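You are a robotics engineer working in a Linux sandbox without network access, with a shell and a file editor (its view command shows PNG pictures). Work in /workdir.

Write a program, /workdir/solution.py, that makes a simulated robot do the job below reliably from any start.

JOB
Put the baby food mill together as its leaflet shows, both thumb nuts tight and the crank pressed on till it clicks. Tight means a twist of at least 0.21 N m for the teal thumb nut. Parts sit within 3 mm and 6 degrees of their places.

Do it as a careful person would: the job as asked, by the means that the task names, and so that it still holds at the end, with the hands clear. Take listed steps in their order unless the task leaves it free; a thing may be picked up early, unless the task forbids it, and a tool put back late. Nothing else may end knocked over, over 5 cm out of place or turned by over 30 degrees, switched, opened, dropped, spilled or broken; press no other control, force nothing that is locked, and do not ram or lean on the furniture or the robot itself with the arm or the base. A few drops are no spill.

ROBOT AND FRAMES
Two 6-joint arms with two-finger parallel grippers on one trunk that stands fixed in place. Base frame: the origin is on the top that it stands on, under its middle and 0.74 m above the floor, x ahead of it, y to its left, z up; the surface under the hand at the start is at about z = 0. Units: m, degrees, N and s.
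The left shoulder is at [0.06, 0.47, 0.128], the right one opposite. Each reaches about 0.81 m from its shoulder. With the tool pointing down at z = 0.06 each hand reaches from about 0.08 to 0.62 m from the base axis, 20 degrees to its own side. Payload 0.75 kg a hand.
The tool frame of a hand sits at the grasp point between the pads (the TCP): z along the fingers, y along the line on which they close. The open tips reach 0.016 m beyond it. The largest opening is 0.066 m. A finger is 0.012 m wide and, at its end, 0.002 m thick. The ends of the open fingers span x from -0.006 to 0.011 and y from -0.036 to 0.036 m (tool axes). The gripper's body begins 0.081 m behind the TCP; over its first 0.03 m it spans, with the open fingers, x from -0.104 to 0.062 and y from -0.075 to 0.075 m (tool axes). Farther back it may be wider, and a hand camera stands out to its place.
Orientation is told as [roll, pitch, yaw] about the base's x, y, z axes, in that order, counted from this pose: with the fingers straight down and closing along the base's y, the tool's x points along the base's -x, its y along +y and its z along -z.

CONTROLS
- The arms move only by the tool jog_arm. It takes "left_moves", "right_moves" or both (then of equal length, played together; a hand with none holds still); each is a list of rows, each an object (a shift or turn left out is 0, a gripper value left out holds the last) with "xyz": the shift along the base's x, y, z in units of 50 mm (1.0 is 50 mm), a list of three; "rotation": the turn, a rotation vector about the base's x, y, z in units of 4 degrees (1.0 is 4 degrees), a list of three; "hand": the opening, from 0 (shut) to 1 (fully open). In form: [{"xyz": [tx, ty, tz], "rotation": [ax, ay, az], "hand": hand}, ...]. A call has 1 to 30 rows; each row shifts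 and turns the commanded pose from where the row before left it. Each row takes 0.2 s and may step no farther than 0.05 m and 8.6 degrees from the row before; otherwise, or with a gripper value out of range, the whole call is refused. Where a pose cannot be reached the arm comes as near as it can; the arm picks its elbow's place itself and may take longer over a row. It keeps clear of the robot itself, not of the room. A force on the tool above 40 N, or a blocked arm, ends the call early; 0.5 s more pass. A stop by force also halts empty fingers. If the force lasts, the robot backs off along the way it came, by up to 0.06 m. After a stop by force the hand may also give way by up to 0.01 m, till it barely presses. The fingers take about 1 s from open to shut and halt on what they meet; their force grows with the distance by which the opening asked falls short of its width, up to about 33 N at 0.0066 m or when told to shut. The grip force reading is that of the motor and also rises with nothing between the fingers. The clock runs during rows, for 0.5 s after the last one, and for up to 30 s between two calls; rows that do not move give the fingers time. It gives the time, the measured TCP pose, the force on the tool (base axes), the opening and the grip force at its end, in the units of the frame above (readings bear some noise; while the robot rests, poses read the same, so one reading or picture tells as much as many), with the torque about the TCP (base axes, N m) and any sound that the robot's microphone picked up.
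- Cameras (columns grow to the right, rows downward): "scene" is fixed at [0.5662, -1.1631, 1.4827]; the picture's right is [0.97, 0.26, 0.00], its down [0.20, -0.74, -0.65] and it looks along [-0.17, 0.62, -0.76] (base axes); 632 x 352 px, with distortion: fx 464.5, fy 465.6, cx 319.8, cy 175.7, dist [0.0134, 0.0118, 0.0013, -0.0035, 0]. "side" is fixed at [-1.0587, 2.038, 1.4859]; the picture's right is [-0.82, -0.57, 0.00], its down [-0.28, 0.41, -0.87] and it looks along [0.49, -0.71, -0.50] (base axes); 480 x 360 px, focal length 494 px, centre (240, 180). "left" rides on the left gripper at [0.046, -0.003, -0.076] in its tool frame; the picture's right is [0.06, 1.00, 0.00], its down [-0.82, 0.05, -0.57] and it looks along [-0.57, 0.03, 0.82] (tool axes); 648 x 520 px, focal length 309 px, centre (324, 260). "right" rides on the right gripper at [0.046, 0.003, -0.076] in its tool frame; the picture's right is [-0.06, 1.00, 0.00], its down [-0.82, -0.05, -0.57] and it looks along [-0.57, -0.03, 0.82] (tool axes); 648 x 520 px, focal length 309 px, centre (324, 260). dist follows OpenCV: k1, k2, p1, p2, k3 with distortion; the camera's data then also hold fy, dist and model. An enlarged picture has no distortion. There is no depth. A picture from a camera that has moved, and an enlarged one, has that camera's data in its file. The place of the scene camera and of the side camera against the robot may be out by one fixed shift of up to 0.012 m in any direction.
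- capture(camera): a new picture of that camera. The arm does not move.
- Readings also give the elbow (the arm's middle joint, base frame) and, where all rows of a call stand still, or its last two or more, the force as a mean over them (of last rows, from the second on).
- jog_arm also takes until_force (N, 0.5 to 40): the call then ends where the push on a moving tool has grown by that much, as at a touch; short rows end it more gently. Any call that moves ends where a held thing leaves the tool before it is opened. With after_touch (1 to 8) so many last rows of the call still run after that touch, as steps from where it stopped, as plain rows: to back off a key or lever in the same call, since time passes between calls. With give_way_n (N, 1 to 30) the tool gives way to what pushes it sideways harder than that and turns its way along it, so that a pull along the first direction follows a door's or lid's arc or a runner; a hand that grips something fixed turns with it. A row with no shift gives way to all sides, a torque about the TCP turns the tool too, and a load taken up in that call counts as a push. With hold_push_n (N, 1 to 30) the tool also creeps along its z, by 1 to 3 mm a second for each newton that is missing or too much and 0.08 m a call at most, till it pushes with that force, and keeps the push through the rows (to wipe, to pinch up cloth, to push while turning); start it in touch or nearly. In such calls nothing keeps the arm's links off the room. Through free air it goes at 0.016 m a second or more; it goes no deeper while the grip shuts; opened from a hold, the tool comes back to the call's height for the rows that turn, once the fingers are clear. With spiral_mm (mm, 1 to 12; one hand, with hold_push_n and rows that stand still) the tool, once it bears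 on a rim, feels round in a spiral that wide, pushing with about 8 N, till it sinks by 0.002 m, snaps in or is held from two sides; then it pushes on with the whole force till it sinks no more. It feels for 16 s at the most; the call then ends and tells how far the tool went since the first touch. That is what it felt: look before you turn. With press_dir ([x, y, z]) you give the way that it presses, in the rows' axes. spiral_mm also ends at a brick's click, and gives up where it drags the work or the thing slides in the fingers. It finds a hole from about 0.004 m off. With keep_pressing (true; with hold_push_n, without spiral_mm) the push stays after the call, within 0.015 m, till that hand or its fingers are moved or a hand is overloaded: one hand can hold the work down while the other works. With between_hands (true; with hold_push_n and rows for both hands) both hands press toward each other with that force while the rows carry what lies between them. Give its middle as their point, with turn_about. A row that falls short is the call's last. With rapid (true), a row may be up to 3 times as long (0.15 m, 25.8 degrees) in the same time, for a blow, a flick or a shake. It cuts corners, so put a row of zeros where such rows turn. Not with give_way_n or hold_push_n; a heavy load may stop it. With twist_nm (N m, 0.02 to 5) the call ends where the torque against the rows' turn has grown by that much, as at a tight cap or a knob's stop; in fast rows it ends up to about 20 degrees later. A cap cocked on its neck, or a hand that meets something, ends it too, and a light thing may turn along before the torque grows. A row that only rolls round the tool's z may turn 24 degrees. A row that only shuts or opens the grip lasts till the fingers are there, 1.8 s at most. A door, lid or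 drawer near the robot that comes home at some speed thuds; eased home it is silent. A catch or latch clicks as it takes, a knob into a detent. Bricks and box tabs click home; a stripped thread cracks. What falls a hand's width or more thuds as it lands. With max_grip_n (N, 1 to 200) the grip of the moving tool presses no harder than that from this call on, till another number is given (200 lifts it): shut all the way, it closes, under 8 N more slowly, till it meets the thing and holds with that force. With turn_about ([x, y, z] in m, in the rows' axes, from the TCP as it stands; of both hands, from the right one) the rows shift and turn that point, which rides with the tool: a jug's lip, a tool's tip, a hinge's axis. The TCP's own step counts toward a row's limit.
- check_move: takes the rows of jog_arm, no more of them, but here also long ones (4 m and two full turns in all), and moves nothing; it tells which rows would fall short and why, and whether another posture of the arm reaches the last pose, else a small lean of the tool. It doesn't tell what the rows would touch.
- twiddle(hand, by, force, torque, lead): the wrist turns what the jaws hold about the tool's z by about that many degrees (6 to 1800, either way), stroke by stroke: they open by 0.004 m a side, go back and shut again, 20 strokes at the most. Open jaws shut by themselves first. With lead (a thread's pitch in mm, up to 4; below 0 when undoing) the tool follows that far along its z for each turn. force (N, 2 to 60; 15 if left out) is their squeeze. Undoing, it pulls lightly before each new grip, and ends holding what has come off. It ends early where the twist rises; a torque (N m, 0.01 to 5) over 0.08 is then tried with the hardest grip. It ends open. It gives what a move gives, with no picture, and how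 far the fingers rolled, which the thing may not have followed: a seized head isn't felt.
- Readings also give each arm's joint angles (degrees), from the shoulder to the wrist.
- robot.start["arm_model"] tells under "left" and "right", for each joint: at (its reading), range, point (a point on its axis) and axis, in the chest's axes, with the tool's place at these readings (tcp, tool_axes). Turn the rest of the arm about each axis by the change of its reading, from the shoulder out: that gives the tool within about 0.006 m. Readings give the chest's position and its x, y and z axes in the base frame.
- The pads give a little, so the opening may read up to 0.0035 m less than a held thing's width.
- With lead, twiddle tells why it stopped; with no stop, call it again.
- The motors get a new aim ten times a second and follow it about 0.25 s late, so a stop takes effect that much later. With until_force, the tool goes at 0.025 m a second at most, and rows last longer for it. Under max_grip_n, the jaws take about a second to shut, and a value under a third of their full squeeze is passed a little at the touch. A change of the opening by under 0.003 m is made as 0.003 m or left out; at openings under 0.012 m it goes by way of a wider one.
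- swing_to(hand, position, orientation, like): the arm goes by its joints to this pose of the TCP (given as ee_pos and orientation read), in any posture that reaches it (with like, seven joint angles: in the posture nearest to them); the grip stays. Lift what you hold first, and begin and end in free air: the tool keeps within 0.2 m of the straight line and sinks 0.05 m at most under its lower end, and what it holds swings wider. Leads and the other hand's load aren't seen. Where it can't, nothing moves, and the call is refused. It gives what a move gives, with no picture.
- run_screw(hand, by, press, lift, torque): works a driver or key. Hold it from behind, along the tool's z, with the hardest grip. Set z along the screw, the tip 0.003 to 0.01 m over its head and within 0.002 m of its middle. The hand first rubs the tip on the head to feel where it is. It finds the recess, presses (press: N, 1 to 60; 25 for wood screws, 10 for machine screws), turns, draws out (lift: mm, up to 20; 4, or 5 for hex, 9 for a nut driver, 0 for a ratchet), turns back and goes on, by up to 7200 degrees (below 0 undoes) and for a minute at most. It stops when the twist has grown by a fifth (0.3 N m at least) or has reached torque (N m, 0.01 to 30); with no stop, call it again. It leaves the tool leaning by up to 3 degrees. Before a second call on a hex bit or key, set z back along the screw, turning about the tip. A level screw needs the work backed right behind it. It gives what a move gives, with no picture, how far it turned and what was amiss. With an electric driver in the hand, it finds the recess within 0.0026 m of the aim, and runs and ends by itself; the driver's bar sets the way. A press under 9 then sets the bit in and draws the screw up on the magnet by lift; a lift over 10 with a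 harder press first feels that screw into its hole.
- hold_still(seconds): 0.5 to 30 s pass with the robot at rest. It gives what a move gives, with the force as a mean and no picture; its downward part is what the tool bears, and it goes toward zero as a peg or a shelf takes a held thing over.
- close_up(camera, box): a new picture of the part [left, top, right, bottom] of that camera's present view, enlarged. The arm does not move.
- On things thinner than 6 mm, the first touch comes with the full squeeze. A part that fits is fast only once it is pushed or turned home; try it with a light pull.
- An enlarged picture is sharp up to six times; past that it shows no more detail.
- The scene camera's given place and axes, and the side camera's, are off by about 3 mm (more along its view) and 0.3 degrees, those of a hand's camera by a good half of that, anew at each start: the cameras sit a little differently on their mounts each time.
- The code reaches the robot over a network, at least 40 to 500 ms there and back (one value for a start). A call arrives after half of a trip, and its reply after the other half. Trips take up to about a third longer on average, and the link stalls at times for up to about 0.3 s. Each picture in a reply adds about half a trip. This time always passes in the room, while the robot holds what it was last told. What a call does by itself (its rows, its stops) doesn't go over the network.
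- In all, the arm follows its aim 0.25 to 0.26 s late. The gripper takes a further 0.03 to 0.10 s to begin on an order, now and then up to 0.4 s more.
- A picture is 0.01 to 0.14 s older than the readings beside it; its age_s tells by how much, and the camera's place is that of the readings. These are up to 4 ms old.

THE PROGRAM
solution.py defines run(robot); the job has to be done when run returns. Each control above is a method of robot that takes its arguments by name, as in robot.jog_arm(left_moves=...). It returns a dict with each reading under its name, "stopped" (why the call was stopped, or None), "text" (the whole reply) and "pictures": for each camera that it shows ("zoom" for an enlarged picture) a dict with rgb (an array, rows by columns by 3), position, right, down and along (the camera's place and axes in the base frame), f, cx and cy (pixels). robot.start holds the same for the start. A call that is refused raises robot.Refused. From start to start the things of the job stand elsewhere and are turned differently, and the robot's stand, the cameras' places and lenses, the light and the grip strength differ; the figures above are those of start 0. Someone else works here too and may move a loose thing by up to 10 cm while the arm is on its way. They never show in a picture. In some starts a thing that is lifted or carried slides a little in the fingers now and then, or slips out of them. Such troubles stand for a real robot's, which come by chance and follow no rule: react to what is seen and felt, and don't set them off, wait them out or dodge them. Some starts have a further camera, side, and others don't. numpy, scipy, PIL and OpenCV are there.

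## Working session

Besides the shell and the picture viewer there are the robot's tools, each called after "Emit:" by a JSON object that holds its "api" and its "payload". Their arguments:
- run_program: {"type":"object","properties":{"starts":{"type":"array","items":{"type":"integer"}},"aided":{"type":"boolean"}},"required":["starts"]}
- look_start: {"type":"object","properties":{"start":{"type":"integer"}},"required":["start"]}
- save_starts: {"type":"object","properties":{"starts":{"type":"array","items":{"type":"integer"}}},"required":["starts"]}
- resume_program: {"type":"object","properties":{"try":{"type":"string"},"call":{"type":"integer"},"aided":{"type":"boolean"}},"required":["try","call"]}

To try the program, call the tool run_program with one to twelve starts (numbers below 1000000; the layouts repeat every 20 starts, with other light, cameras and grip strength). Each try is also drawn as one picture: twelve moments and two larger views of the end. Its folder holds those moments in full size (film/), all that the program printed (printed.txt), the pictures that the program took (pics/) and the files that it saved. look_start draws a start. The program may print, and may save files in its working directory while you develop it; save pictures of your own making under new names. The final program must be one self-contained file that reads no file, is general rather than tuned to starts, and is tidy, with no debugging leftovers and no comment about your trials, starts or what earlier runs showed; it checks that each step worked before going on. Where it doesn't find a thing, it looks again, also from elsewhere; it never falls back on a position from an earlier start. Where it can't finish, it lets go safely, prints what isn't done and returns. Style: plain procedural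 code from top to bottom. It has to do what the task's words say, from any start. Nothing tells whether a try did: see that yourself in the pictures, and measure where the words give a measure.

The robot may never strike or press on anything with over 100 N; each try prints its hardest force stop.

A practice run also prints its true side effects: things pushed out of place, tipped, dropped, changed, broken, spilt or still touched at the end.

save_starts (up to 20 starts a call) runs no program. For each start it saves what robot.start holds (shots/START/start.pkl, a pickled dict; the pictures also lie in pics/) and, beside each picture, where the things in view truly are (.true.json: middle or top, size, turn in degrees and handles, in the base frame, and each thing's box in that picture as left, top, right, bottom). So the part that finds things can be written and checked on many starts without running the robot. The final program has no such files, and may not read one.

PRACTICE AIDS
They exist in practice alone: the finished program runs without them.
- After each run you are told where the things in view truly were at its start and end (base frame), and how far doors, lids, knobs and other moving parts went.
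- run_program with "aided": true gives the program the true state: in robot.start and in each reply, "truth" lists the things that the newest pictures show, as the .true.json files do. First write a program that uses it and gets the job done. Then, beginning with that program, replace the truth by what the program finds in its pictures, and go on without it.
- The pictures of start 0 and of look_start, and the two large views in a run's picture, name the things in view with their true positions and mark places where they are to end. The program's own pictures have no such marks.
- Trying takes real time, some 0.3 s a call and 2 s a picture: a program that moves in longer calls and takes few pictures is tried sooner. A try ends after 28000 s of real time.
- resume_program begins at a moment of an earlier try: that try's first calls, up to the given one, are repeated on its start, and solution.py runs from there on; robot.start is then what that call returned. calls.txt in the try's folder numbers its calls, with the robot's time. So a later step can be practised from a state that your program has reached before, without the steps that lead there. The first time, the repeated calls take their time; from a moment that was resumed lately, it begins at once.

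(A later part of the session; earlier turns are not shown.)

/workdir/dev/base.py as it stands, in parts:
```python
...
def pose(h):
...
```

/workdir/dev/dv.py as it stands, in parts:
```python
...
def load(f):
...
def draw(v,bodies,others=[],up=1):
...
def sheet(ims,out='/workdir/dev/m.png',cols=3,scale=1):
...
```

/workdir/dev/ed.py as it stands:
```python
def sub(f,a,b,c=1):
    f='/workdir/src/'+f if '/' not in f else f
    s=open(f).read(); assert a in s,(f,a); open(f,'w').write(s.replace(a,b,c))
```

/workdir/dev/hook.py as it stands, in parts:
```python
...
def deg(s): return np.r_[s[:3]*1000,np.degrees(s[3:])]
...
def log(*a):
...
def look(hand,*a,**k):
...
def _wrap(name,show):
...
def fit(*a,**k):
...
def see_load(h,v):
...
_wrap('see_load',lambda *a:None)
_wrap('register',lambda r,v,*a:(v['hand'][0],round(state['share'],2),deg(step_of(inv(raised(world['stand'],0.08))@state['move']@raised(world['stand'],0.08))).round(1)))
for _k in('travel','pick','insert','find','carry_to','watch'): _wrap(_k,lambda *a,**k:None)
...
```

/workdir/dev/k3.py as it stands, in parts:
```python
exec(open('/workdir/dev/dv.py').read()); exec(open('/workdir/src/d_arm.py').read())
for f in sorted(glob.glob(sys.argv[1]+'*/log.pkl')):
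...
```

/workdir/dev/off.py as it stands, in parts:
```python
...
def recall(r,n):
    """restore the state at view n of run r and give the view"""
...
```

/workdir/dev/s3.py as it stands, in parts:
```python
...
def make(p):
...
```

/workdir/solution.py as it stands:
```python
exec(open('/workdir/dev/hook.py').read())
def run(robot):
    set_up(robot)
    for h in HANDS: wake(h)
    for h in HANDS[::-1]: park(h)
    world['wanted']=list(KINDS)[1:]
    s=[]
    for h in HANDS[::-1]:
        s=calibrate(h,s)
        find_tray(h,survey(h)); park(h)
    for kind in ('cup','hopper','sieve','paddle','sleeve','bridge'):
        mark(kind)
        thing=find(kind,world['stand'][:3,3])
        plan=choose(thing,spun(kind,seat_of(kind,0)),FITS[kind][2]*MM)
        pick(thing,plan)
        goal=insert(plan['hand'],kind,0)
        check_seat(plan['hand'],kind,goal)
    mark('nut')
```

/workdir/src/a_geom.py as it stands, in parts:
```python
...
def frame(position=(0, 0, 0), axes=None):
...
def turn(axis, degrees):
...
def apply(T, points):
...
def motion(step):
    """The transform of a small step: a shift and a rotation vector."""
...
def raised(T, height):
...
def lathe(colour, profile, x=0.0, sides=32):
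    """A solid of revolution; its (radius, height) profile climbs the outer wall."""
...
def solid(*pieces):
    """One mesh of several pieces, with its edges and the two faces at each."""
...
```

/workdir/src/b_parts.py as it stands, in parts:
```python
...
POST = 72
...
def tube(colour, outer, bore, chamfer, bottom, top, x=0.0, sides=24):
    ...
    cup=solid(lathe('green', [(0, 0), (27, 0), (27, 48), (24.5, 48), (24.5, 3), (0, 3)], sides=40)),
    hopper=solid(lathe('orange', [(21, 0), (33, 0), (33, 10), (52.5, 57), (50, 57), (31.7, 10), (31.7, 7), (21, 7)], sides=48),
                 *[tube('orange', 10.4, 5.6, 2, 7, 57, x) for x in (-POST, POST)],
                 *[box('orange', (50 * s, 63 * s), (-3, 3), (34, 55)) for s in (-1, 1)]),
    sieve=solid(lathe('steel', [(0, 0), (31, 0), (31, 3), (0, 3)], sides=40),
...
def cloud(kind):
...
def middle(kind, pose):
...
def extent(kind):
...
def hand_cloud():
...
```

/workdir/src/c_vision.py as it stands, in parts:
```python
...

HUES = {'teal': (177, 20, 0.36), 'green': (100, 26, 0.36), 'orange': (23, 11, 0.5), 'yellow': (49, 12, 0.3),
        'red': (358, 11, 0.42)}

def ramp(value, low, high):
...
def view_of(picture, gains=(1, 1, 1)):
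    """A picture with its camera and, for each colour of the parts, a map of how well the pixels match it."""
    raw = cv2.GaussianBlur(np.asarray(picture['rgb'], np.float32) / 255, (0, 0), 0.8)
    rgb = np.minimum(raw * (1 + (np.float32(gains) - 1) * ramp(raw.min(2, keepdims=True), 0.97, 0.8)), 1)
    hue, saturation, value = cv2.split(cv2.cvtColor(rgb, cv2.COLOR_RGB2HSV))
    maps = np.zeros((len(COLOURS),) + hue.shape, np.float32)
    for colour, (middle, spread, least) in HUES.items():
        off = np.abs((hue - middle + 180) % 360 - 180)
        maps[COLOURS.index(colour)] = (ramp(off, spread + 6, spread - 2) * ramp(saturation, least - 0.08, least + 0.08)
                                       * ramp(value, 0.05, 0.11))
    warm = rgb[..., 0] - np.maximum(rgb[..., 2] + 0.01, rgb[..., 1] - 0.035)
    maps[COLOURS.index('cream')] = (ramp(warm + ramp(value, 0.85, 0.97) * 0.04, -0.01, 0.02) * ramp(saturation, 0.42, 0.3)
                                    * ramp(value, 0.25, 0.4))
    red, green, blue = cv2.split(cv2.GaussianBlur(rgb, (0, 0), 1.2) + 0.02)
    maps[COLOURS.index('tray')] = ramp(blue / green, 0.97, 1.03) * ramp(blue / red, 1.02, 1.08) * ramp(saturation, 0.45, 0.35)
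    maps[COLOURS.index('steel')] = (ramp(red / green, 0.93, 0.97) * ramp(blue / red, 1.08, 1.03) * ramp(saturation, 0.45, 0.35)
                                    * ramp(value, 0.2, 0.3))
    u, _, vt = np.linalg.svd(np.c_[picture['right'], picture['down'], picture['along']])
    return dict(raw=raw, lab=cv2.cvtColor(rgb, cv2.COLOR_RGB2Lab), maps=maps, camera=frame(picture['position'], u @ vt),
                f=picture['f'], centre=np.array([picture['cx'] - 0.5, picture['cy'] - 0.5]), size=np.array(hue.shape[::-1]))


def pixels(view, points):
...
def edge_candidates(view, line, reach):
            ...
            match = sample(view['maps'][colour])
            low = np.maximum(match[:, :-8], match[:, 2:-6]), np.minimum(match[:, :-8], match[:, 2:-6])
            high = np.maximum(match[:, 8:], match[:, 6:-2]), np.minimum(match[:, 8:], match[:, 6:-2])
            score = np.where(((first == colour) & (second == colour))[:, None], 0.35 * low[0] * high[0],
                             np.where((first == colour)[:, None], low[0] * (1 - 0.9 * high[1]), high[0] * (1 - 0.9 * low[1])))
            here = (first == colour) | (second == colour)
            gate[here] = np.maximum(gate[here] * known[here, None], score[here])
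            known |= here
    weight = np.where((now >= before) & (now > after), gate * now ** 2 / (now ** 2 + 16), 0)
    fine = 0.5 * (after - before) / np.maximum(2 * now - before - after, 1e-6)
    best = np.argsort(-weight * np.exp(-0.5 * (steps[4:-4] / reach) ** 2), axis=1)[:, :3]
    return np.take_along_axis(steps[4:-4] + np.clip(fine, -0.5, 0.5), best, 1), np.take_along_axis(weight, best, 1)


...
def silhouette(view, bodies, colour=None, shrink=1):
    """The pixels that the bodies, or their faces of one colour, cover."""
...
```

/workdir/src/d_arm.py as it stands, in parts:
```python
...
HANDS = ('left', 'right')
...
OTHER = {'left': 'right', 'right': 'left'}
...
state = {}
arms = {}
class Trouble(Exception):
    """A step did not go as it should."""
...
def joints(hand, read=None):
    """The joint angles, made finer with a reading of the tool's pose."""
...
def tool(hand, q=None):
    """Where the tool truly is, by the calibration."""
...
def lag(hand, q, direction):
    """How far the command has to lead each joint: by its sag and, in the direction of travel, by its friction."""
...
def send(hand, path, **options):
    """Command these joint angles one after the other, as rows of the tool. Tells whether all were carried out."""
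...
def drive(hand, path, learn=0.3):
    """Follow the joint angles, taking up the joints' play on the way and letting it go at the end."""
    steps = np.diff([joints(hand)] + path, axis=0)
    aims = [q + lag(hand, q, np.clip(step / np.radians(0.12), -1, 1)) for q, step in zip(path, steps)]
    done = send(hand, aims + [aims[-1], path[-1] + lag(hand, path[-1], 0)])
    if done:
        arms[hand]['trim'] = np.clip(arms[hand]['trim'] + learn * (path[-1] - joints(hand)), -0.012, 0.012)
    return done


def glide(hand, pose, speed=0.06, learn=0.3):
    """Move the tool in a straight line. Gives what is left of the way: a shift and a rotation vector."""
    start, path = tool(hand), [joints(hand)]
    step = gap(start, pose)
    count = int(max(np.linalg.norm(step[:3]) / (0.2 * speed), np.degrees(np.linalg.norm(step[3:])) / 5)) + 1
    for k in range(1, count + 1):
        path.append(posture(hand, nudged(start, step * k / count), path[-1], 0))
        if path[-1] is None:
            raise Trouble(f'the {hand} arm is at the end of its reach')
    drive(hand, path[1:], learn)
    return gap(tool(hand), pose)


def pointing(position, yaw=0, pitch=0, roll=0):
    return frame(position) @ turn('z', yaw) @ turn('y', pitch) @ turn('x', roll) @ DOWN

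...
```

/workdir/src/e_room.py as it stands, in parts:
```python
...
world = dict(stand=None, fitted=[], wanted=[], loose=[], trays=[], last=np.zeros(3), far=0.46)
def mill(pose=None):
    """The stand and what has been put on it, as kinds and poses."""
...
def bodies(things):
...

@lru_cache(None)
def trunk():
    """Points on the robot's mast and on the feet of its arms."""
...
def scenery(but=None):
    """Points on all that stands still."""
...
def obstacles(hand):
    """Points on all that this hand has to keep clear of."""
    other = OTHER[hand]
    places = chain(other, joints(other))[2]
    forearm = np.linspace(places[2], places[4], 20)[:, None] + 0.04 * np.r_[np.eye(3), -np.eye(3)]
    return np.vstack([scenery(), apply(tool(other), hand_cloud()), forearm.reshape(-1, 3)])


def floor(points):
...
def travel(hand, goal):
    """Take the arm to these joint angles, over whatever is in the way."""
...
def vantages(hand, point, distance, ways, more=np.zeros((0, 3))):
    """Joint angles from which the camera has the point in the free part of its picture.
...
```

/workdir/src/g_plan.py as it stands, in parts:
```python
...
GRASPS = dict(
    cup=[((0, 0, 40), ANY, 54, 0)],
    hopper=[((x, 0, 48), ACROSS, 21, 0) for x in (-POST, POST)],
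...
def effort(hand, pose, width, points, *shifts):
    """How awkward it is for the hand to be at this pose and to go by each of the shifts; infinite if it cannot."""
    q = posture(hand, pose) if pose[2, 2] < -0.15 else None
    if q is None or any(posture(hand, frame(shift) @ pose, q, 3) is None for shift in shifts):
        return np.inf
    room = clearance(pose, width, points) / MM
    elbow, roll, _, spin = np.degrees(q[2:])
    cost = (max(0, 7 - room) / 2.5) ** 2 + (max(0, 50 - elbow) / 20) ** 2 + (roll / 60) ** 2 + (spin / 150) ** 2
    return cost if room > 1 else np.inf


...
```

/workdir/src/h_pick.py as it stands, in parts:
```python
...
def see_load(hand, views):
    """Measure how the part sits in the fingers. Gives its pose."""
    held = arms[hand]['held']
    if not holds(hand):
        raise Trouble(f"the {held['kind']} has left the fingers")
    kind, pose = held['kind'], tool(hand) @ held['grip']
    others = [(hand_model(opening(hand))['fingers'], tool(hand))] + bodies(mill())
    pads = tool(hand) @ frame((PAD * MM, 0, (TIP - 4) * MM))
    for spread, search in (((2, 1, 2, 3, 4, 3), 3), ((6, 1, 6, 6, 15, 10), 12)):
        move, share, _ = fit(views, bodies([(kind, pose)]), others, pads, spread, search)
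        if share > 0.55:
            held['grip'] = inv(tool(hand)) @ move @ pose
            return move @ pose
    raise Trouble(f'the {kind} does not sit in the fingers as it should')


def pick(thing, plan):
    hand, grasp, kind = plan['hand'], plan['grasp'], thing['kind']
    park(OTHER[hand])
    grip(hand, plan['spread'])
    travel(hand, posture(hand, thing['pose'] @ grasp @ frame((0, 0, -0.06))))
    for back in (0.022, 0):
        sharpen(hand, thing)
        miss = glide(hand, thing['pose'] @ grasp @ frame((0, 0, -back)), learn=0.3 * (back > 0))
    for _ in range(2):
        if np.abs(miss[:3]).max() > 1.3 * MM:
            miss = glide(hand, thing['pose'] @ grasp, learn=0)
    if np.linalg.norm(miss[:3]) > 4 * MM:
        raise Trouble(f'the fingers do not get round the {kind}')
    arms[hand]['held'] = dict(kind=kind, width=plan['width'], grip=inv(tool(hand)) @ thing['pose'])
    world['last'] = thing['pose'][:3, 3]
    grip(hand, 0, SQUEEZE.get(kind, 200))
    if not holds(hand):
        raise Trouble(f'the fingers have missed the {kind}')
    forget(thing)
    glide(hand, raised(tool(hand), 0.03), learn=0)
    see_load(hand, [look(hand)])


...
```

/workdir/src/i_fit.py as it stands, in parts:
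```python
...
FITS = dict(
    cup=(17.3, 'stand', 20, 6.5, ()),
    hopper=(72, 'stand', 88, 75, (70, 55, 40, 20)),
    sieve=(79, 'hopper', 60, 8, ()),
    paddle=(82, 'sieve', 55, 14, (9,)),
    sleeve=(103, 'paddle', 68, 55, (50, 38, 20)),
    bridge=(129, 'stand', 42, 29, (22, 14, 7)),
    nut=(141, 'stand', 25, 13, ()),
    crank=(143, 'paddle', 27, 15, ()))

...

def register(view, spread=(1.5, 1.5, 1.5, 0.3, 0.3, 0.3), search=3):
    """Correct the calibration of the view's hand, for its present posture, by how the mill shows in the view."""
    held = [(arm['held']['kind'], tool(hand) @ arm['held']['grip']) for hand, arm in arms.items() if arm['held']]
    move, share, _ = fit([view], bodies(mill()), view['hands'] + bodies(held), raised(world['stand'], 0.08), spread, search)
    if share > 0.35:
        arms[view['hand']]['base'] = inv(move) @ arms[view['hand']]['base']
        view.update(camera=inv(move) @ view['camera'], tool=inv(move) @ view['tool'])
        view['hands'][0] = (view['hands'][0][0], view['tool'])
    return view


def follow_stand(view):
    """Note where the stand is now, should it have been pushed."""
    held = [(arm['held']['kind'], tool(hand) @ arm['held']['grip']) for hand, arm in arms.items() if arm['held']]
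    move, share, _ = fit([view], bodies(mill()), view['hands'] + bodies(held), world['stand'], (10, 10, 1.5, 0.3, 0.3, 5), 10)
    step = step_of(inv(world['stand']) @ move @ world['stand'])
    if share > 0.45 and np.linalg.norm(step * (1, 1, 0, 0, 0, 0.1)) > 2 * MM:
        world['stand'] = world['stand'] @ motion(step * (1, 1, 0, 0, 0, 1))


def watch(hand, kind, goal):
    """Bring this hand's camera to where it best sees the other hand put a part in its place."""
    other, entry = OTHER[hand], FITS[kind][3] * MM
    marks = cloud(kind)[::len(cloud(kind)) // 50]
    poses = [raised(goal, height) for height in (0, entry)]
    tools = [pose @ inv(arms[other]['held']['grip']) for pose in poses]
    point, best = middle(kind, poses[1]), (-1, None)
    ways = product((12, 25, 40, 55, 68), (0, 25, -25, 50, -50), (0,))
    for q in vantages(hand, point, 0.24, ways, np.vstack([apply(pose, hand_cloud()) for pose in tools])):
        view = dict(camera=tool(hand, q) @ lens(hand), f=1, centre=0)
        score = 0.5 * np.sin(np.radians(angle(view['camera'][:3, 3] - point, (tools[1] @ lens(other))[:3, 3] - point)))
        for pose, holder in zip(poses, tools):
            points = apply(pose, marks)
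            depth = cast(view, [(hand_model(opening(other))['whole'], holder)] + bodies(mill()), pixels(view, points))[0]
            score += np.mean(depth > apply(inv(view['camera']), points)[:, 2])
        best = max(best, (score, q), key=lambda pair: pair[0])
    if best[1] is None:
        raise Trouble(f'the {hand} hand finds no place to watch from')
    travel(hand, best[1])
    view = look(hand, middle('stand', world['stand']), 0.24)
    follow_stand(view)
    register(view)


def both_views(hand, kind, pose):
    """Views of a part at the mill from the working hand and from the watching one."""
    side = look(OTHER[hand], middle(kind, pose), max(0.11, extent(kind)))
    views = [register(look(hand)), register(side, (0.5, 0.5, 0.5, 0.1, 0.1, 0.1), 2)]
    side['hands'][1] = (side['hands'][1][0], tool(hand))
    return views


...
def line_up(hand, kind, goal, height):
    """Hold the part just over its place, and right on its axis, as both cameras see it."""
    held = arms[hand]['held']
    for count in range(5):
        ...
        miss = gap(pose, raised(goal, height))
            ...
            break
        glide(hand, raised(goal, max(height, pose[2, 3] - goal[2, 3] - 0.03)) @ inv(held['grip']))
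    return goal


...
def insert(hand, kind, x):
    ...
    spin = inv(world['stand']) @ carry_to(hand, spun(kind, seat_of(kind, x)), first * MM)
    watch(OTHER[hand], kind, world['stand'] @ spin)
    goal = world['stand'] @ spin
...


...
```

```bash
cd /workdir/dev; python - <<'E'
import pickle
for i in range(20):
    s=pickle.load(open(f'/workdir/shots/{i}/start.pkl','rb'))
    print(i,[(round(s['pictures'][h]['f']),s['pictures'][h]['rgb'].shape[:2],[k for k in s['pictures'][h] if k not in('rgb','position','right','down','along','f','cx','cy','age_s')]) for h in('left','right')],end=' ')
for n in (40,41,26):
    p=pickle.load(open(f'/workdir/runs/017_start1/v{n:03d}.pkl','rb'))['pic']; print({k:v for k,v in p.items() if k!='rgb'},p['rgb'].shape)
E
cat > s4.py <<'E'
exec(open('/workdir/dev/s3.py').read().split('V=[]')[0])
par={'hole': 21.49, 'r0': 33.78, 'z0': 9.29, 'r1': 53.74, 'h1': 56.0, 'h': 56.89, 'w': 2.53, 'ri': 31.93, 'zi': 12.54, 'zs': 6.5, 'rt': 10.4, 'ch': 2.2, 'bore': 5.44, 'tb': 3.95, 'tt': 56.9, 'wi': 50, 'ww': 3.13, 'wb': 34.2, 'wt': 54.01} 
mesh=make(par)
v=register(recall(17,41))
P=world['stand']@motion(np.r_[np.array([-5.7,-2.46,153.83])*MM,np.radians([0.05,3.27,-1.09])])
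a=draw(v,[(mesh,P)]+bodies(mill()),v['hands'],1)
m=np.repeat((v['maps'][COLOURS.index('orange')]*255).astype(np.uint8)[::-1,::-1,None],3,2)
sheet([a,m],cols=2)
E
python s4.py
```

```text
0 [(309, (520, 648), []), (309, (520, 648), [])] 1 [(309, (520, 648), []), (309, (520, 648), [])] 2 [(309, (520, 648), []), (309, (520, 648), [])] 3 [(309, (520, 648), []), (309, (520, 648), [])] 4 [(309, (520, 648), []), (309, (520, 648), [])] 5 [(309, (520, 648), []), (309, (520, 648), [])] 6 [(309, (520, 648), []), (309, (520, 648), [])] 7 [(309, (520, 648), []), (309, (520, 648), [])] 8 [(309, (520, 648), []), (309, (520, 648), [])] 9 [(309, (520, 648), []), (309, (520, 648), [])] 10 [(309, (520, 648), []), (309, (520, 648), [])] 11 [(309, (520, 648), []), (309, (520, 648), [])] 12 [(309, (520, 648), []), (309, (520, 648), [])] 13 [(309, (520, 648), []), (309, (520, 648), [])] 14 [(309, (520, 648), []), (309, (520, 648), [])] 15 [(309, (520, 648), []), (309, (520, 648), [])] 16 [(309, (520, 648), []), (309, (520, 648), [])] 17 [(309, (520, 648), []), (309, (520, 648), [])] 18 [(309, (520, 648), []), (309, (520, 648), [])] 19 [(309, (520, 648), []), (309, (520, 648), [])] {'position': array([ 0.364 , -0.1385,  0.3286]), 'right': array([-0.9404, -0.3402,  0.0092]), 'down': array([-0.1023,  0.3083,  0.9458]), 'along': array([-0.3245,  0.8884, -0.3246]), 'f': 552.9, 'cx': 322.2, 'cy': 464.6, 'age_s': 0.02} (520, 648, 3)
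{'position': array([ 0.364 , -0.1385,  0.3286]), 'right': array([-0.9404, -0.3402,  0.0091]), 'down': array([-0.1024,  0.3082,  0.9458]), 'along': array([-0.3246,  0.8884, -0.3245]), 'f': 563.2, 'cx': 313.1, 'cy': 455.7, 'age_s': 0.018} (520, 648, 3)
{'position': array([ 0.3785, -0.1782,  0.1468]), 'right': array([-0.9373, -0.3464,  0.0381]), 'down': array([-0.0021,  0.115 ,  0.9934]), 'along': array([-0.3485,  0.931 , -0.1086]), 'f': 1072.1, 'cx': 308.4, 'cy': 603.1, 'age_s': 0.022} (520, 648, 3)
```

View /workdir/dev/m.png

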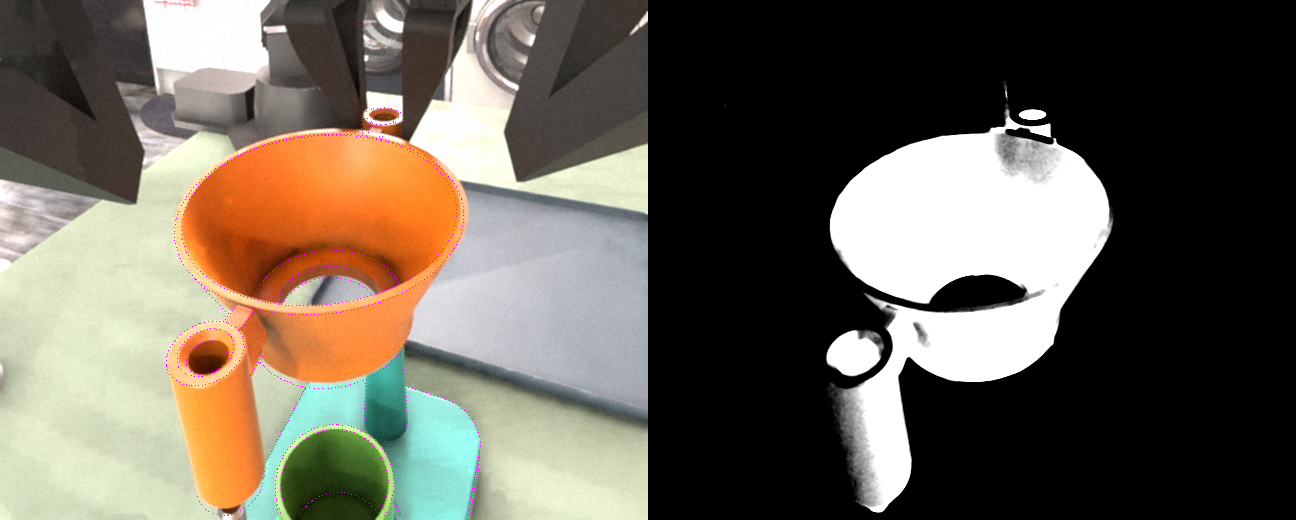

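```bash
cd /workdir; python - <<'E'
exec(open('/workdir/dev/ed.py').read())
sub('c_vision.py','''    for colour, (middle, spread, least) in HUES.items():
        off = np.abs((hue - middle + 180) % 360 - 180)
        maps[COLOURS.index(colour)] = (ramp(off, spread + 6, spread - 2) * ramp(saturation, least - 0.08, least + 0.08)
                                       * ramp(value, 0.05, 0.11))
''','''    glare = ramp(raw.max(2), 0.82, 0.97)
    for colour, (centre, spread, least, drift) in HUES.items():
        off = np.abs((hue - centre - drift * glare + 180) % 360 - 180) - abs(drift) * glare
        maps[COLOURS.index(colour)] = (ramp(off, spread + 6, spread - 2) * ramp(saturation / least + 0.35 * glare, 0.8, 1.2)
                                       * ramp(value, 0.05, 0.11))
''')
sub('c_vision.py','''HUES = {'teal': (177, 20, 0.36), 'green': (100, 26, 0.36), 'orange': (23, 11, 0.5), 'yellow': (49, 12, 0.3),
        'red': (358, 11, 0.42)}''','''# Each colour's hue, the spread of it, its least saturation and how far its hue drifts in glare.
HUES = dict(teal=(177, 20, 0.36, 0), green=(100, 26, 0.36, 0), orange=(23, 11, 0.5, 4), yellow=(49, 12, 0.36, 3), red=(358, 11, 0.42, 0))''')
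sub('c_vision.py',"    weight = np.where((now >= before) & (now > after), gate * now","    weight = np.where((now >= before) & (now > after), np.maximum(gate, 0.08) * now")
sub('b_parts.py','''    hopper=solid(lathe('orange', [(21, 0), (33, 0), (33, 10), (52.5, 57), (50, 57), (31.7, 10), (31.7, 7), (21, 7)], sides=48),
                 *[tube('orange', 10.4, 5.6, 2, 7, 57, x) for x in (-POST, POST)],
                 *[box('orange', (50 * s, 63 * s), (-3, 3), (34, 55)) for s in (-1, 1)]),''','''    hopper=solid(lathe('orange', [(21.5, 0), (33.8, 0), (33.8, 9.3), (53.7, 56.1), (51.2, 57), (31.9, 12), (31.9, 6.6), (21.5, 6.6)], sides=48),
                 *[tube('orange', 10.4, 5.45, 2.2, 5, 57, x) for x in (-POST, POST)],
                 *[box('orange', (50 * s, 63 * s), (-3, 3), (34.5, 54.5)) for s in (-1, 1)]),''')
sub('d_arm.py','''def glide(hand, pose, speed=0.06, learn=0.3):
    """Move the tool in a straight line. Gives what is left of the way: a shift and a rotation vector."""
''','''def glide(hand, pose, speed=0.06, learn=0.3, within=1):
    """Move the tool in a straight line, and nudge it until it is within a distance of the pose.

    Gives what is left of the way: a shift and a rotation vector."""
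''')
sub('d_arm.py','''    drive(hand, path[1:], learn)
    return gap''','''    drive(hand, path[1:], learn)
    for _ in range(3):
        if within < np.linalg.norm(gap(tool(hand), pose)[:3]) < 6 * MM:
            send(hand, [arms[hand]['command'] + path[-1] - joints(hand)])
            log('nudge', deg(gap(tool(hand), pose)).round(1))
    return gap''')
sub('h_pick.py','''        miss = glide(hand, thing['pose'] @ grasp @ frame((0, 0, -back)), learn=0.3 * (back > 0))
    for _ in range(2):
        if np.abs(miss[:3]).max() > 1.3 * MM:
            miss = glide(hand, thing['pose'] @ grasp, learn=0)
''','''        miss = glide(hand, thing['pose'] @ grasp @ frame((0, 0, -back)), learn=0.3 * (back > 0), within=back + 0.8 * MM)
''')
sub('h_pick.py','''    for spread, search in (((2, 1, 2, 3, 4, 3), 3), ((6, 1, 6, 6, 15, 10), 12)):
        move, share, _ = fit(views, bodies([(kind, pose)]), others, pads, spread, search)
        if share > 0.55:
            held['grip'] = inv(tool(hand)) @ move @ pose
            return move @ pose
    raise Trouble(f'the {kind} does not sit in the fingers as it should')
''','''    best = (0, None)
    for drop, swing in ((0, 0), (5, 0), (0, 6), (0, -6), (10, 0), (0, 14), (0, -14), (0, 25), (0, -25), (0, 40), (0, -40)):
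        guess = raised(pads @ turn('y', swing) @ inv(pads) @ pose, -drop * MM)
        move, share, _ = fit(views, bodies([(kind, guess)]), others, pads, (3, 1.5, 3, 3, 5, 3), 4)
        best = max(best, (share, move @ guess), key=lambda pair: pair[0])
        if best[0] > (0.55 if abs(swing) > 10 else 0.75):
            break
    state['share'] = best[0]
    if best[0] < 0.45:
        raise Trouble(f'the {kind} does not sit in the fingers as it should')
    held['grip'] = inv(tool(hand)) @ best[1]
    return best[1]
''')
sub('g_plan.py',"cup=[((0, 0, 40)","cup=[((0, 0, 34)")
sub('i_fit.py',"cup=(17.3, 'stand', 20,","cup=(17.3, 'stand', 30,")
sub('i_fit.py',"hopper=(72, 'stand', 88,","hopper=(72, 'stand', 100,")
sub('i_fit.py',"(103, 'paddle', 68,","(103, 'paddle', 76,")
sub('i_fit.py',"(129, 'stand', 42,","(129, 'stand', 52,")
sub('i_fit.py',"(141, 'stand', 25,","(141, 'stand', 30,")
sub('i_fit.py',"(143, 'paddle', 27,","(143, 'paddle', 36,")
sub('i_fit.py',"glide(hand, raised(goal, max(height, pose[2, 3] - goal[2, 3] - 0.03)) @ inv(held['grip']))","glide(hand, raised(goal, max(height, pose[2, 3] - goal[2, 3] - 0.035)) @ inv(held['grip']), within=0.7 * MM)")
sub('i_fit.py','''    watch(OTHER[hand], kind''','''    see_load(hand, [look(hand)])
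    watch(OTHER[hand], kind''')
sub('/workdir/dev/hook.py',"_wrap('register',lambda r,v,*a:(v['hand'][0],","_wrap('register',lambda r,v,*a:None if state['share']>0.5 and np.abs(apply(state['move'],world['stand'][:3,3])-world['stand'][:3,3]).max()<0.0008 else (v['hand'][0],")
E
python - <<'E'
s=open('/workdir/solution.py').read()
s=s.replace("def run(robot):","def run(robot):\n    try: job(robot)\n    except Trouble as e: print(e)\ndef job(robot):")
open('/workdir/solution.py','w').write(s)
E
```

```text
(no output)
```

Emit:
{"api": "run_program", "payload": {"starts": [0]}}

```text
start 0: the program ran to its end; ended at 193 s after 97 calls; force stops 0; side effects: mill hopper is still touched; picture: runs/018_start0/film.png
truly, at the start (base frame, m): food mill stand middle [0.295, 0.07, 0.077], turned -90.0 degrees; green catch cup middle [0.27, 0.27, 0.028], turned -90.0 degrees; orange mill hopper middle [0.385, 0.325, 0.033], turned -90.0 degrees; sieve disc middle [0.342, -0.337, 0.009], turned 27.0 degrees; yellow mill paddle middle [0.407, -0.293, 0.042], turned -91.0 degrees; green spacer sleeve middle [0.343, -0.248, 0.016], turned 99.0 degrees; cream mill bridge middle [0.26, -0.185, 0.01], turned -90.0 degrees; teal thumb nut middle [0.33, -0.185, 0.012], turned -90.0 degrees; teal thumb nut middle [0.08, -0.212, 0.008], turned -130.0 degrees; red mill crank middle [0.228, 0.437, 0.017], turned 125.0 degrees; paddle tray middle [0.335, -0.185, 0.01], turned -90.0 degrees; hopper tray middle [0.335, 0.325, 0.01], turned -90.0 degrees; food mill leaflet middle [0.599, 0.223, 0.133], turned -88.0 degrees
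truly, at the end (base frame, m): food mill stand middle [0.295, 0.07, 0.077], turned -90.0 degrees; green catch cup middle [0.296, 0.07, 0.042], turned -90.0 degrees; orange mill hopper middle [0.294, 0.075, 0.2], turned -90.0 degrees; sieve disc middle [0.342, -0.337, 0.009], turned 27.0 degrees; yellow mill paddle middle [0.407, -0.293, 0.042], turned -91.0 degrees; green spacer sleeve middle [0.343, -0.248, 0.016], turned 99.0 degrees; cream mill bridge middle [0.26, -0.185, 0.01], turned -90.0 degrees; teal thumb nut middle [0.33, -0.185, 0.012], turned -90.0 degrees; teal thumb nut middle [0.08, -0.212, 0.008], turned -130.0 degrees; red mill crank middle [0.228, 0.437, 0.017], turned 125.0 degrees; paddle tray middle [0.335, -0.185, 0.01], turned -90.0 degrees; hopper tray middle [0.335, 0.325, 0.01], turned -90.0 degrees; food mill leaflet middle [0.599, 0.223, 0.133], turned -88.0 degrees
the right hand finds no place to watch from
```

```bash
cd /workdir; cat runs/018_start0/log.txt | cut -c1-150 | sed 's/  */ /g'
```

```text
[c46 v20 t13] MARK cup
[c48 v21 t13] inspect cup True 0.99 [275. 268. 28.] up [ 0.01 -0.01 1. ]
[c48 v21 t14] choose cup ('left', np.float64(0.4), 'w', 54, 66, 'tilt', 0, [0.0, 0.0, 28.0])
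[c49 v21 t14] grip l 66 -> 66.0 0.0
[c51 v22 t14] sharpen 1.0 [274.6 268.1 28.7] [ 0.01 -0. 1. ]
[c52 v22 t14] glide l [-0.6 1.1 -0. 0. 0.2 0. ] F [-0. 0. -0.]
[c53 v23 t14] sharpen 1.0 [274.7 268.1 28.8] [ 0.01 -0. 1. ]
[c55 v23 t14] nudge [-0.7 0.9 -1.1 0.1 -0. -0. ]
[c56 v23 t14] nudge [-0.5 0.3 -0.6 0. 0.1 0.1]
[c57 v23 t14] nudge [-0.4 -0.1 0.4 0.1 0.1 0.1]
[c57 v23 t14] glide l [-0.4 -0.1 0.4 0.1 0.1 0.1] F [ 2. -1. 1.]
[c58 v23 t14] grip l 0 -> 53.3 12.2
[c59 v23 t14] glide l [ 0.8 -0.7 2.3 -0.3 -0.4 -0. ] F [-0. 0. -1.]
[c60 v24 t14] load 1.0 slid [-0.2 0.6 0. -0. 0. -0.1] at [-201.4 -25.5 32.4 0.1 0.1 89.9]
[c62 v25 t17] load 1.0 slid [-0.5 -0.1 0.4 0. -0. 0.2] at [ 0.7 0.7 45.9 0.1 0.3 89.7]
[c64 v26 t17] register r 0.69 [ 0.1 0.1 -1.4 -0.1 0.1 -0. ]
[c66 v28 t18] register l 0.84 [ 3.4 2.4 -0.1 -0. -0.1 0.3]
[c66 v28 t18] load 0.85 slid [ 0.1 -0.1 0.1 -0.2 -0.6 -0.1] at [ 0.6 1. 46. 0.4 -0.3 89.9]
[c68 v28 t18] nudge [ 0.4 -0.7 1.2 -0.2 -0. 0.1]
[c69 v28 t18] nudge [ 0.3 -0.6 1. -0.2 -0. -0.1]
[c70 v28 t18] nudge [ 0.2 -0.5 0.9 -0.2 -0. -0.1]
[c70 v28 t18] glide l [ 0.2 -0.5 0.9 -0.2 -0. -0.1] F [ 1. -0. -1.]
[c72 v30 t18] load 0.83 slid [ 0.2 0.3 -0.8 -0. 0.5 -0.4] at [-1.2 -0.5 27.1 0.2 0.7 90.3]
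[c73 v30 t18] glide l [ 0.3 -1.3 -0.7 -0.1 0. 0. ] F [ 0. 0. -1.]
[c74 v30 t18] glide l [-0.5 -0.2 -2.8 0.2 0.3 -0.2] F [-1. 3. 1.]
[c76 v32 t18] load 0.95 slid [-0.2 0.2 1.1 0.6 -0.4 0.4] at [ 0.7 0.8 17.9 -0.7 -0.8 90.1]
[c77 v32 t18] grip l 63 -> 63.1 0.0
[c78 v32 t18] glide l [ 0.5 -0.3 2.4 -0.3 -0.2 0. ] F [-1. 1. -1.]
[c80 v34 t18] register r 0.48 [ 0.1 0.1 0.1 0. -0. 0. ]
[c80 v34 t18] seat cup 0.94 [ 0.57 0.92 17.7 -0.37 -0.63 91.85]
[c80 v34 t18] MARK hopper
[c83 v35 t20] inspect hopper True 0.97 [389. 323. 34.] up [-0. -0.01 1. ]
[c83 v35 t20] choose hopper ('left', np.float64(0.3), 'w', 21, 41, 'tilt', 8, [-72.8, 0.0, 42.1])
[c84 v35 t20] grip l 41 -> 41.300000000000004 0.1
[c86 v36 t20] sharpen 0.98 [389.9 322.7 34.2] [ 0.01 -0.01 1. ]
[c87 v36 t20] glide l [-0.1 1.4 -0.7 0.1 0. -0.1] F [ 1. -0. -1.]
[c88 v37 t20] sharpen 0.98 [390.1 322.6 34.1] [ 0.02 -0.01 1. ]
[c90 v37 t20] nudge [-0.8 0.6 -1. 0.2 0.3 -0.2]
[c91 v37 t20] nudge [-0.7 0.5 -1. 0.2 0.2 -0.2]
[c92 v37 t20] nudge [ 0.7 0.7 0.1 0.1 -0.1 0.5]
[c92 v37 t20] glide l [ 0.7 0.7 0.1 0.1 -0.1 0.5] F [-2. 2. -0.]
[c93 v37 t20] grip l 0 -> 20.2 33.1
[c94 v37 t20] glide l [ 0. -0.5 1.8 -0.1 -0.3 0.3] F [-1. 1. -2.]
[c95 v38 t21] load 0.95 slid [-0.4 -0.2 0.4 0. 0.7 0.1] at [-253.8 90.7 34.2 -2.8 -0.1 -179.9]
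[c97 v39 t21] load 0.98 slid [-0.7 0.3 0. -0.2 -0.4 0. ] at [ -1.1 1.1 172.5 -0.4 -0.2 180. ]
[c97 v39 t21] !! watch the right hand finds no place to watch from
```

```bash
cd /workdir; python - <<'E'
exec(open('/workdir/dev/ed.py').read())
sub('g_plan.py',"(max(0, 50 - elbow) / 20) ** 2","(max(0, 80 - elbow) / 40) ** 2")
sub('d_arm.py','''    steps = np.diff([joints(hand)] + path, axis=0)
    aims = [q + lag(hand, q, np.clip(step / np.radians(0.12), -1, 1)) for q, step in zip(path, steps)]
''','''    before = [joints(hand)] * 3 + path
    aims = [q + lag(hand, q, np.clip((q - past) / np.radians(0.06), -1, 1)) for q, past in zip(path, before)]
''')
sub('d_arm.py',"            log('nudge', deg(gap(tool(hand), pose)).round(1))\n","")
sub('e_room.py','''    return np.vstack([scenery(), apply(tool(other), hand_cloud()), forearm.reshape(-1, 3)])
''','''    return np.vstack([scenery(), apply(tool(other), hand_cloud()), forearm.reshape(-1, 3)]
                     + [apply(pose, cloud(kind)) for kind, pose in carried([other])])
''')
sub('e_room.py','''@lru_cache(None)
def trunk''','''def carried(hands=HANDS):
    return [(arms[hand]['held']['kind'], tool(hand) @ arms[hand]['held']['grip']) for hand in hands if arms[hand]['held']]


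@lru_cache(None)
def trunk''')
s=open('/workdir/src/i_fit.py').read()
s=s.replace("""    held = [(arm['held']['kind'], tool(hand) @ arm['held']['grip']) for hand, arm in arms.items() if arm['held']]
""","").replace("bodies(held)","bodies(carried())")
open('/workdir/src/i_fit.py','w').write(s)
sub('i_fit.py',"def register(view, spread=(1.5, 1.5, 1.5, 0.3, 0.3, 0.3), search=3):","def register(view, spread=(2, 2, 2, 0.3, 0.3, 0.3), search=5):")
sub('i_fit.py',"np.linalg.norm(step * (1, 1, 0, 0, 0, 0.1)) > 2 * MM","np.linalg.norm(step * (1, 1, 0, 0, 0, 0.2)) > 6 * MM")
sub('i_fit.py','''    ways = product((12, 25, 40, 55, 68), (0, 25, -25, 50, -50), (0,))
    for q in vantages(hand, point, 0.24, ways, np.vstack([apply(pose, hand_cloud()) for pose in tools])):
''','''    ways = list(product((20, 32, 45, 58, 70), (0, 25, -25, 50, -50), (0,)))
    sweep_of_hand = np.vstack([apply(pose, hand_cloud()) for pose in tools])
    for q in list(vantages(hand, point, 0.23, ways, sweep_of_hand)) or vantages(hand, point, 0.31, ways, sweep_of_hand):
''')
sub('i_fit.py','''    if best[1] is None:
        raise Trouble(f'the {hand} hand finds no place to watch from')
    travel(hand, best[1])
    view = look(hand, middle('stand', world['stand']), 0.24)
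    follow_stand(view)
    register(view)
''','''    state['watching'] = best[1] is not None
    if state['watching']:
        travel(hand, best[1])
        view = look(hand, middle('stand', world['stand']), 0.24)
        follow_stand(view)
        register(view)
''')
sub('i_fit.py','''    side = look(OTHER[hand], middle(kind, pose), max(0.11, extent(kind)))
    views = [register(look(hand)), register(side, (0.5, 0.5, 0.5, 0.1, 0.1, 0.1), 2)]
    side['hands'][1] = (side['hands'][1][0], tool(hand))
    return views
''','''    views = [register(look(hand))]
    if state['watching']:
        views.append(register(look(OTHER[hand], middle(kind, pose), max(0.11, extent(kind))), (0.5, 0.5, 0.5, 0.1, 0.1, 0.1), 2))
    return views
''')
E
```

```text
(no output)
```

Emit:
{"api": "run_program", "payload": {"starts": [0]}}

```text
start 0: the program ran to its end; ended at 266 s after 130 calls; force stops 0; side effects: none; picture: runs/019_start0/film.png
truly, at the start (base frame, m): food mill stand middle [0.295, 0.07, 0.077], turned -90.0 degrees; green catch cup middle [0.27, 0.27, 0.028], turned -90.0 degrees; orange mill hopper middle [0.385, 0.325, 0.033], turned -90.0 degrees; sieve disc middle [0.342, -0.337, 0.009], turned 27.0 degrees; yellow mill paddle middle [0.407, -0.293, 0.042], turned -91.0 degrees; green spacer sleeve middle [0.343, -0.248, 0.016], turned 99.0 degrees; cream mill bridge middle [0.26, -0.185, 0.01], turned -90.0 degrees; teal thumb nut middle [0.33, -0.185, 0.012], turned -90.0 degrees; teal thumb nut middle [0.08, -0.212, 0.008], turned -130.0 degrees; red mill crank middle [0.228, 0.437, 0.017], turned 125.0 degrees; paddle tray middle [0.335, -0.185, 0.01], turned -90.0 degrees; hopper tray middle [0.335, 0.325, 0.01],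 turned -90.0 degrees; food mill leaflet middle [0.599, 0.223, 0.133], turned -88.0 degrees
truly, at the end (base frame, m): food mill stand middle [0.295, 0.07, 0.077], turned -90.0 degrees; green catch cup middle [0.295, 0.07, 0.042], turned -91.0 degrees; orange mill hopper middle [0.295, 0.07, 0.101], turned -90.0 degrees; sieve disc middle [0.297, -0.374, 0.009], turned 27.0 degrees; yellow mill paddle middle [0.407, -0.293, 0.042], turned -91.0 degrees; green spacer sleeve middle [0.343, -0.248, 0.016], turned 99.0 degrees; cream mill bridge middle [0.26, -0.185, 0.01], turned -90.0 degrees; teal thumb nut middle [0.33, -0.185, 0.012], turned -90.0 degrees; red mill crank middle [0.228, 0.437, 0.017], turned 125.0 degrees; paddle tray middle [0.335, -0.185, 0.01], turned -90.0 degrees; hopper tray middle [0.335, 0.325, 0.01], turned -90.0 degrees; food mill leaflet middle [0.599, 0.223, 0.133], turned -88.0 degrees
the sieve is not where it was
```

```bash
cd /workdir; cat > dev/lg.sh <<'E'
#!/bin/bash
# lg.sh run [from-pattern] [to-pattern]
cat /workdir/runs/$1*/log.txt | sed -n "/${2:-.}/,/${3:-ZZZZ}/p" | sed 's/np.float64//; s/  */ /g; s/\[ /[/g; s/ \]/]/g; s/-0\. /0 /g; s/\. / /g; s/\.\]/]/g; s/ t[0-9]*\]/]/; s/0000000000*[0-9]//' | cut -c1-${W:-170}
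E
chmod +x dev/lg.sh; dev/lg.sh 019 "MARK hopper"
```

```text
[c78 v34] MARK hopper
[c86 v38] inspect hopper False 0.77 [558 -69 42] up [0 -0.99 0.15]
[c88 v39] inspect hopper True 0.98 [389 323 34] up [0 -0.01 1]
[c88 v39] choose hopper ('left', (0.3), 'w', 21, 41, 'tilt', 0, [72.0, 0.0, 42.0])
[c89 v39] grip l 41 -> 41.3 0.0
[c91 v40] sharpen 0.93 [389.4 322.7 34.5] [0 -0.01 1]
[c92 v40] glide l [0.8 -1.4 -0.7 0.1 -0.3 0.1] F [0 0 1]
[c93 v41] sharpen 0.93 [389.3 322.8 34.3] [0 0 1]
[c97 v41] glide l [0.1 0.7 0 -0.1 0 0.1] F [1 0 -0]
[c98 v41] grip l 0 -> 20.2 32.8
[c99 v41] glide l [-0.8 -0.9 0.8 0 -0.5 0.3] F [-3 1 -1]
[c100 v42] load 0.85 slid [-0.5 0.4 0.7 -0.2 -0.1 0.1] at [-255.8 90.3 34.2 -0.4 0.2 179.7]
[c102 v43] load 0.81 slid [-0.2 -0.1 -0.1 0.3 0.2 -0] at [0.4 -0.8 169.1 -0.4 -0.8 -180]
[c104 v44] register r 0.94 [-0.7 0.6 0.1 0 0.1 0.2]
[c106 v46] load 0.66 slid [0.1 0 -0.2 -0.1 0.2 0.1] at [-0.6 -0.8 169.1 0.5 0.7 180]
[c110 v46] glide l [0.3 0 0.3 -0.2 -0.1 0] F [-1 0 -1]
[c112 v48] load 0.65 slid [-0.1 -0.2 0.1 -0.7 0.2 -0.1] at [0 0 149.2 -0.6 1 -180]
[c113 v48] glide l [0.3 -1.7 0.1 -0.1 -0.1 -0.1] F [-1 2 -2]
[c114 v48] glide l [0.6 -0.1 -0.7 0 0.1 -0.1] F [1 0 -2]
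[c115 v48] glide l [0.4 -0.5 -1.8 0.1 0.1 -0.1] F [0 0 -2]
[c116 v48] glide l [0 -0.2 -0.8 0 0 -0.1] F [-1 1 -1]
[c117 v48] glide l [0.1 -0.1 1 0 0 -0.2] F [3 -4 -0]
[c118 v48] glide l [0 0 -0.8 0.1 -0.1 -0.2] F [-1 0 -0]
[c120 v50] load 0.8 slid [0.6 -0.2 -1 0.2 0.1 0.3] at [-0.2 -0.4 72.9 0.1 0.6 179.9]
[c121 v50] grip l 30 -> 30.0 0.1
[c122 v50] glide l [0.8 0.8 0.5 0.2 0 -0] F [0 -1 -0]
[c123 v51] register l 0.53 [0 0 -1.7 0 0 0]
[c124 v52] register r 0.41 [0 -0.1 -0.2 0 0 0]
[c124 v52] seat hopper 0.76 [0.3 -0.66 73.22 -0.05 -0.79 179.44]
[c124 v52] MARK sieve
[c127 v53] inspect sieve True 0.76 [347 -339 8] up [-0.01 0 1]
[c127 v53] choose sieve ('right', (5.1), 'w', 14, 34, 'tilt', 16, [0.4, 0.2, 10.6])
[c128 v53] grip r 34 -> 34.1 0.0
[c130 v54] !! sharpen the sieve is not where it was
```

```bash
cd /workdir/dev; cat > r4.py <<'E'
exec(open('/workdir/dev/off.py').read())
ims=[]
for r in ('016_start1','016_start9','016_start15'):
    g=np.stack(np.meshgrid(np.arange(0.75,-0.1,-0.002),np.arange(0.7,-0.7,-0.002),0,indexing='ij'),-1)[:,:,0]
    acc=np.zeros(g.shape[:2]+(3,),np.uint8)
    rundir=lambda _: f'/workdir/runs/{r}'
    for n in (8,10,9,18,20,19):
        v=recall(0,n); m=1-silhouette(v,v['hands']); p=pixels(v,g).astype(np.float32)
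        k=cv2.remap(m,p,None,cv2.INTER_NEAREST)>0; acc[k]=cv2.remap(np.ascontiguousarray(v['rgb'][...,::-1]),p,None,cv2.INTER_LINEAR)[k]
    acc[25::50,:,:]//=2; acc[:,::50]//=2; ims.append(acc); print(world['stand'][:2,3])
sheet(ims,cols=2,scale=0.9)
E
python r4.py
```

```text
[0.29 0.02]
[0.3  0.07]
[0.25 0.02]
```

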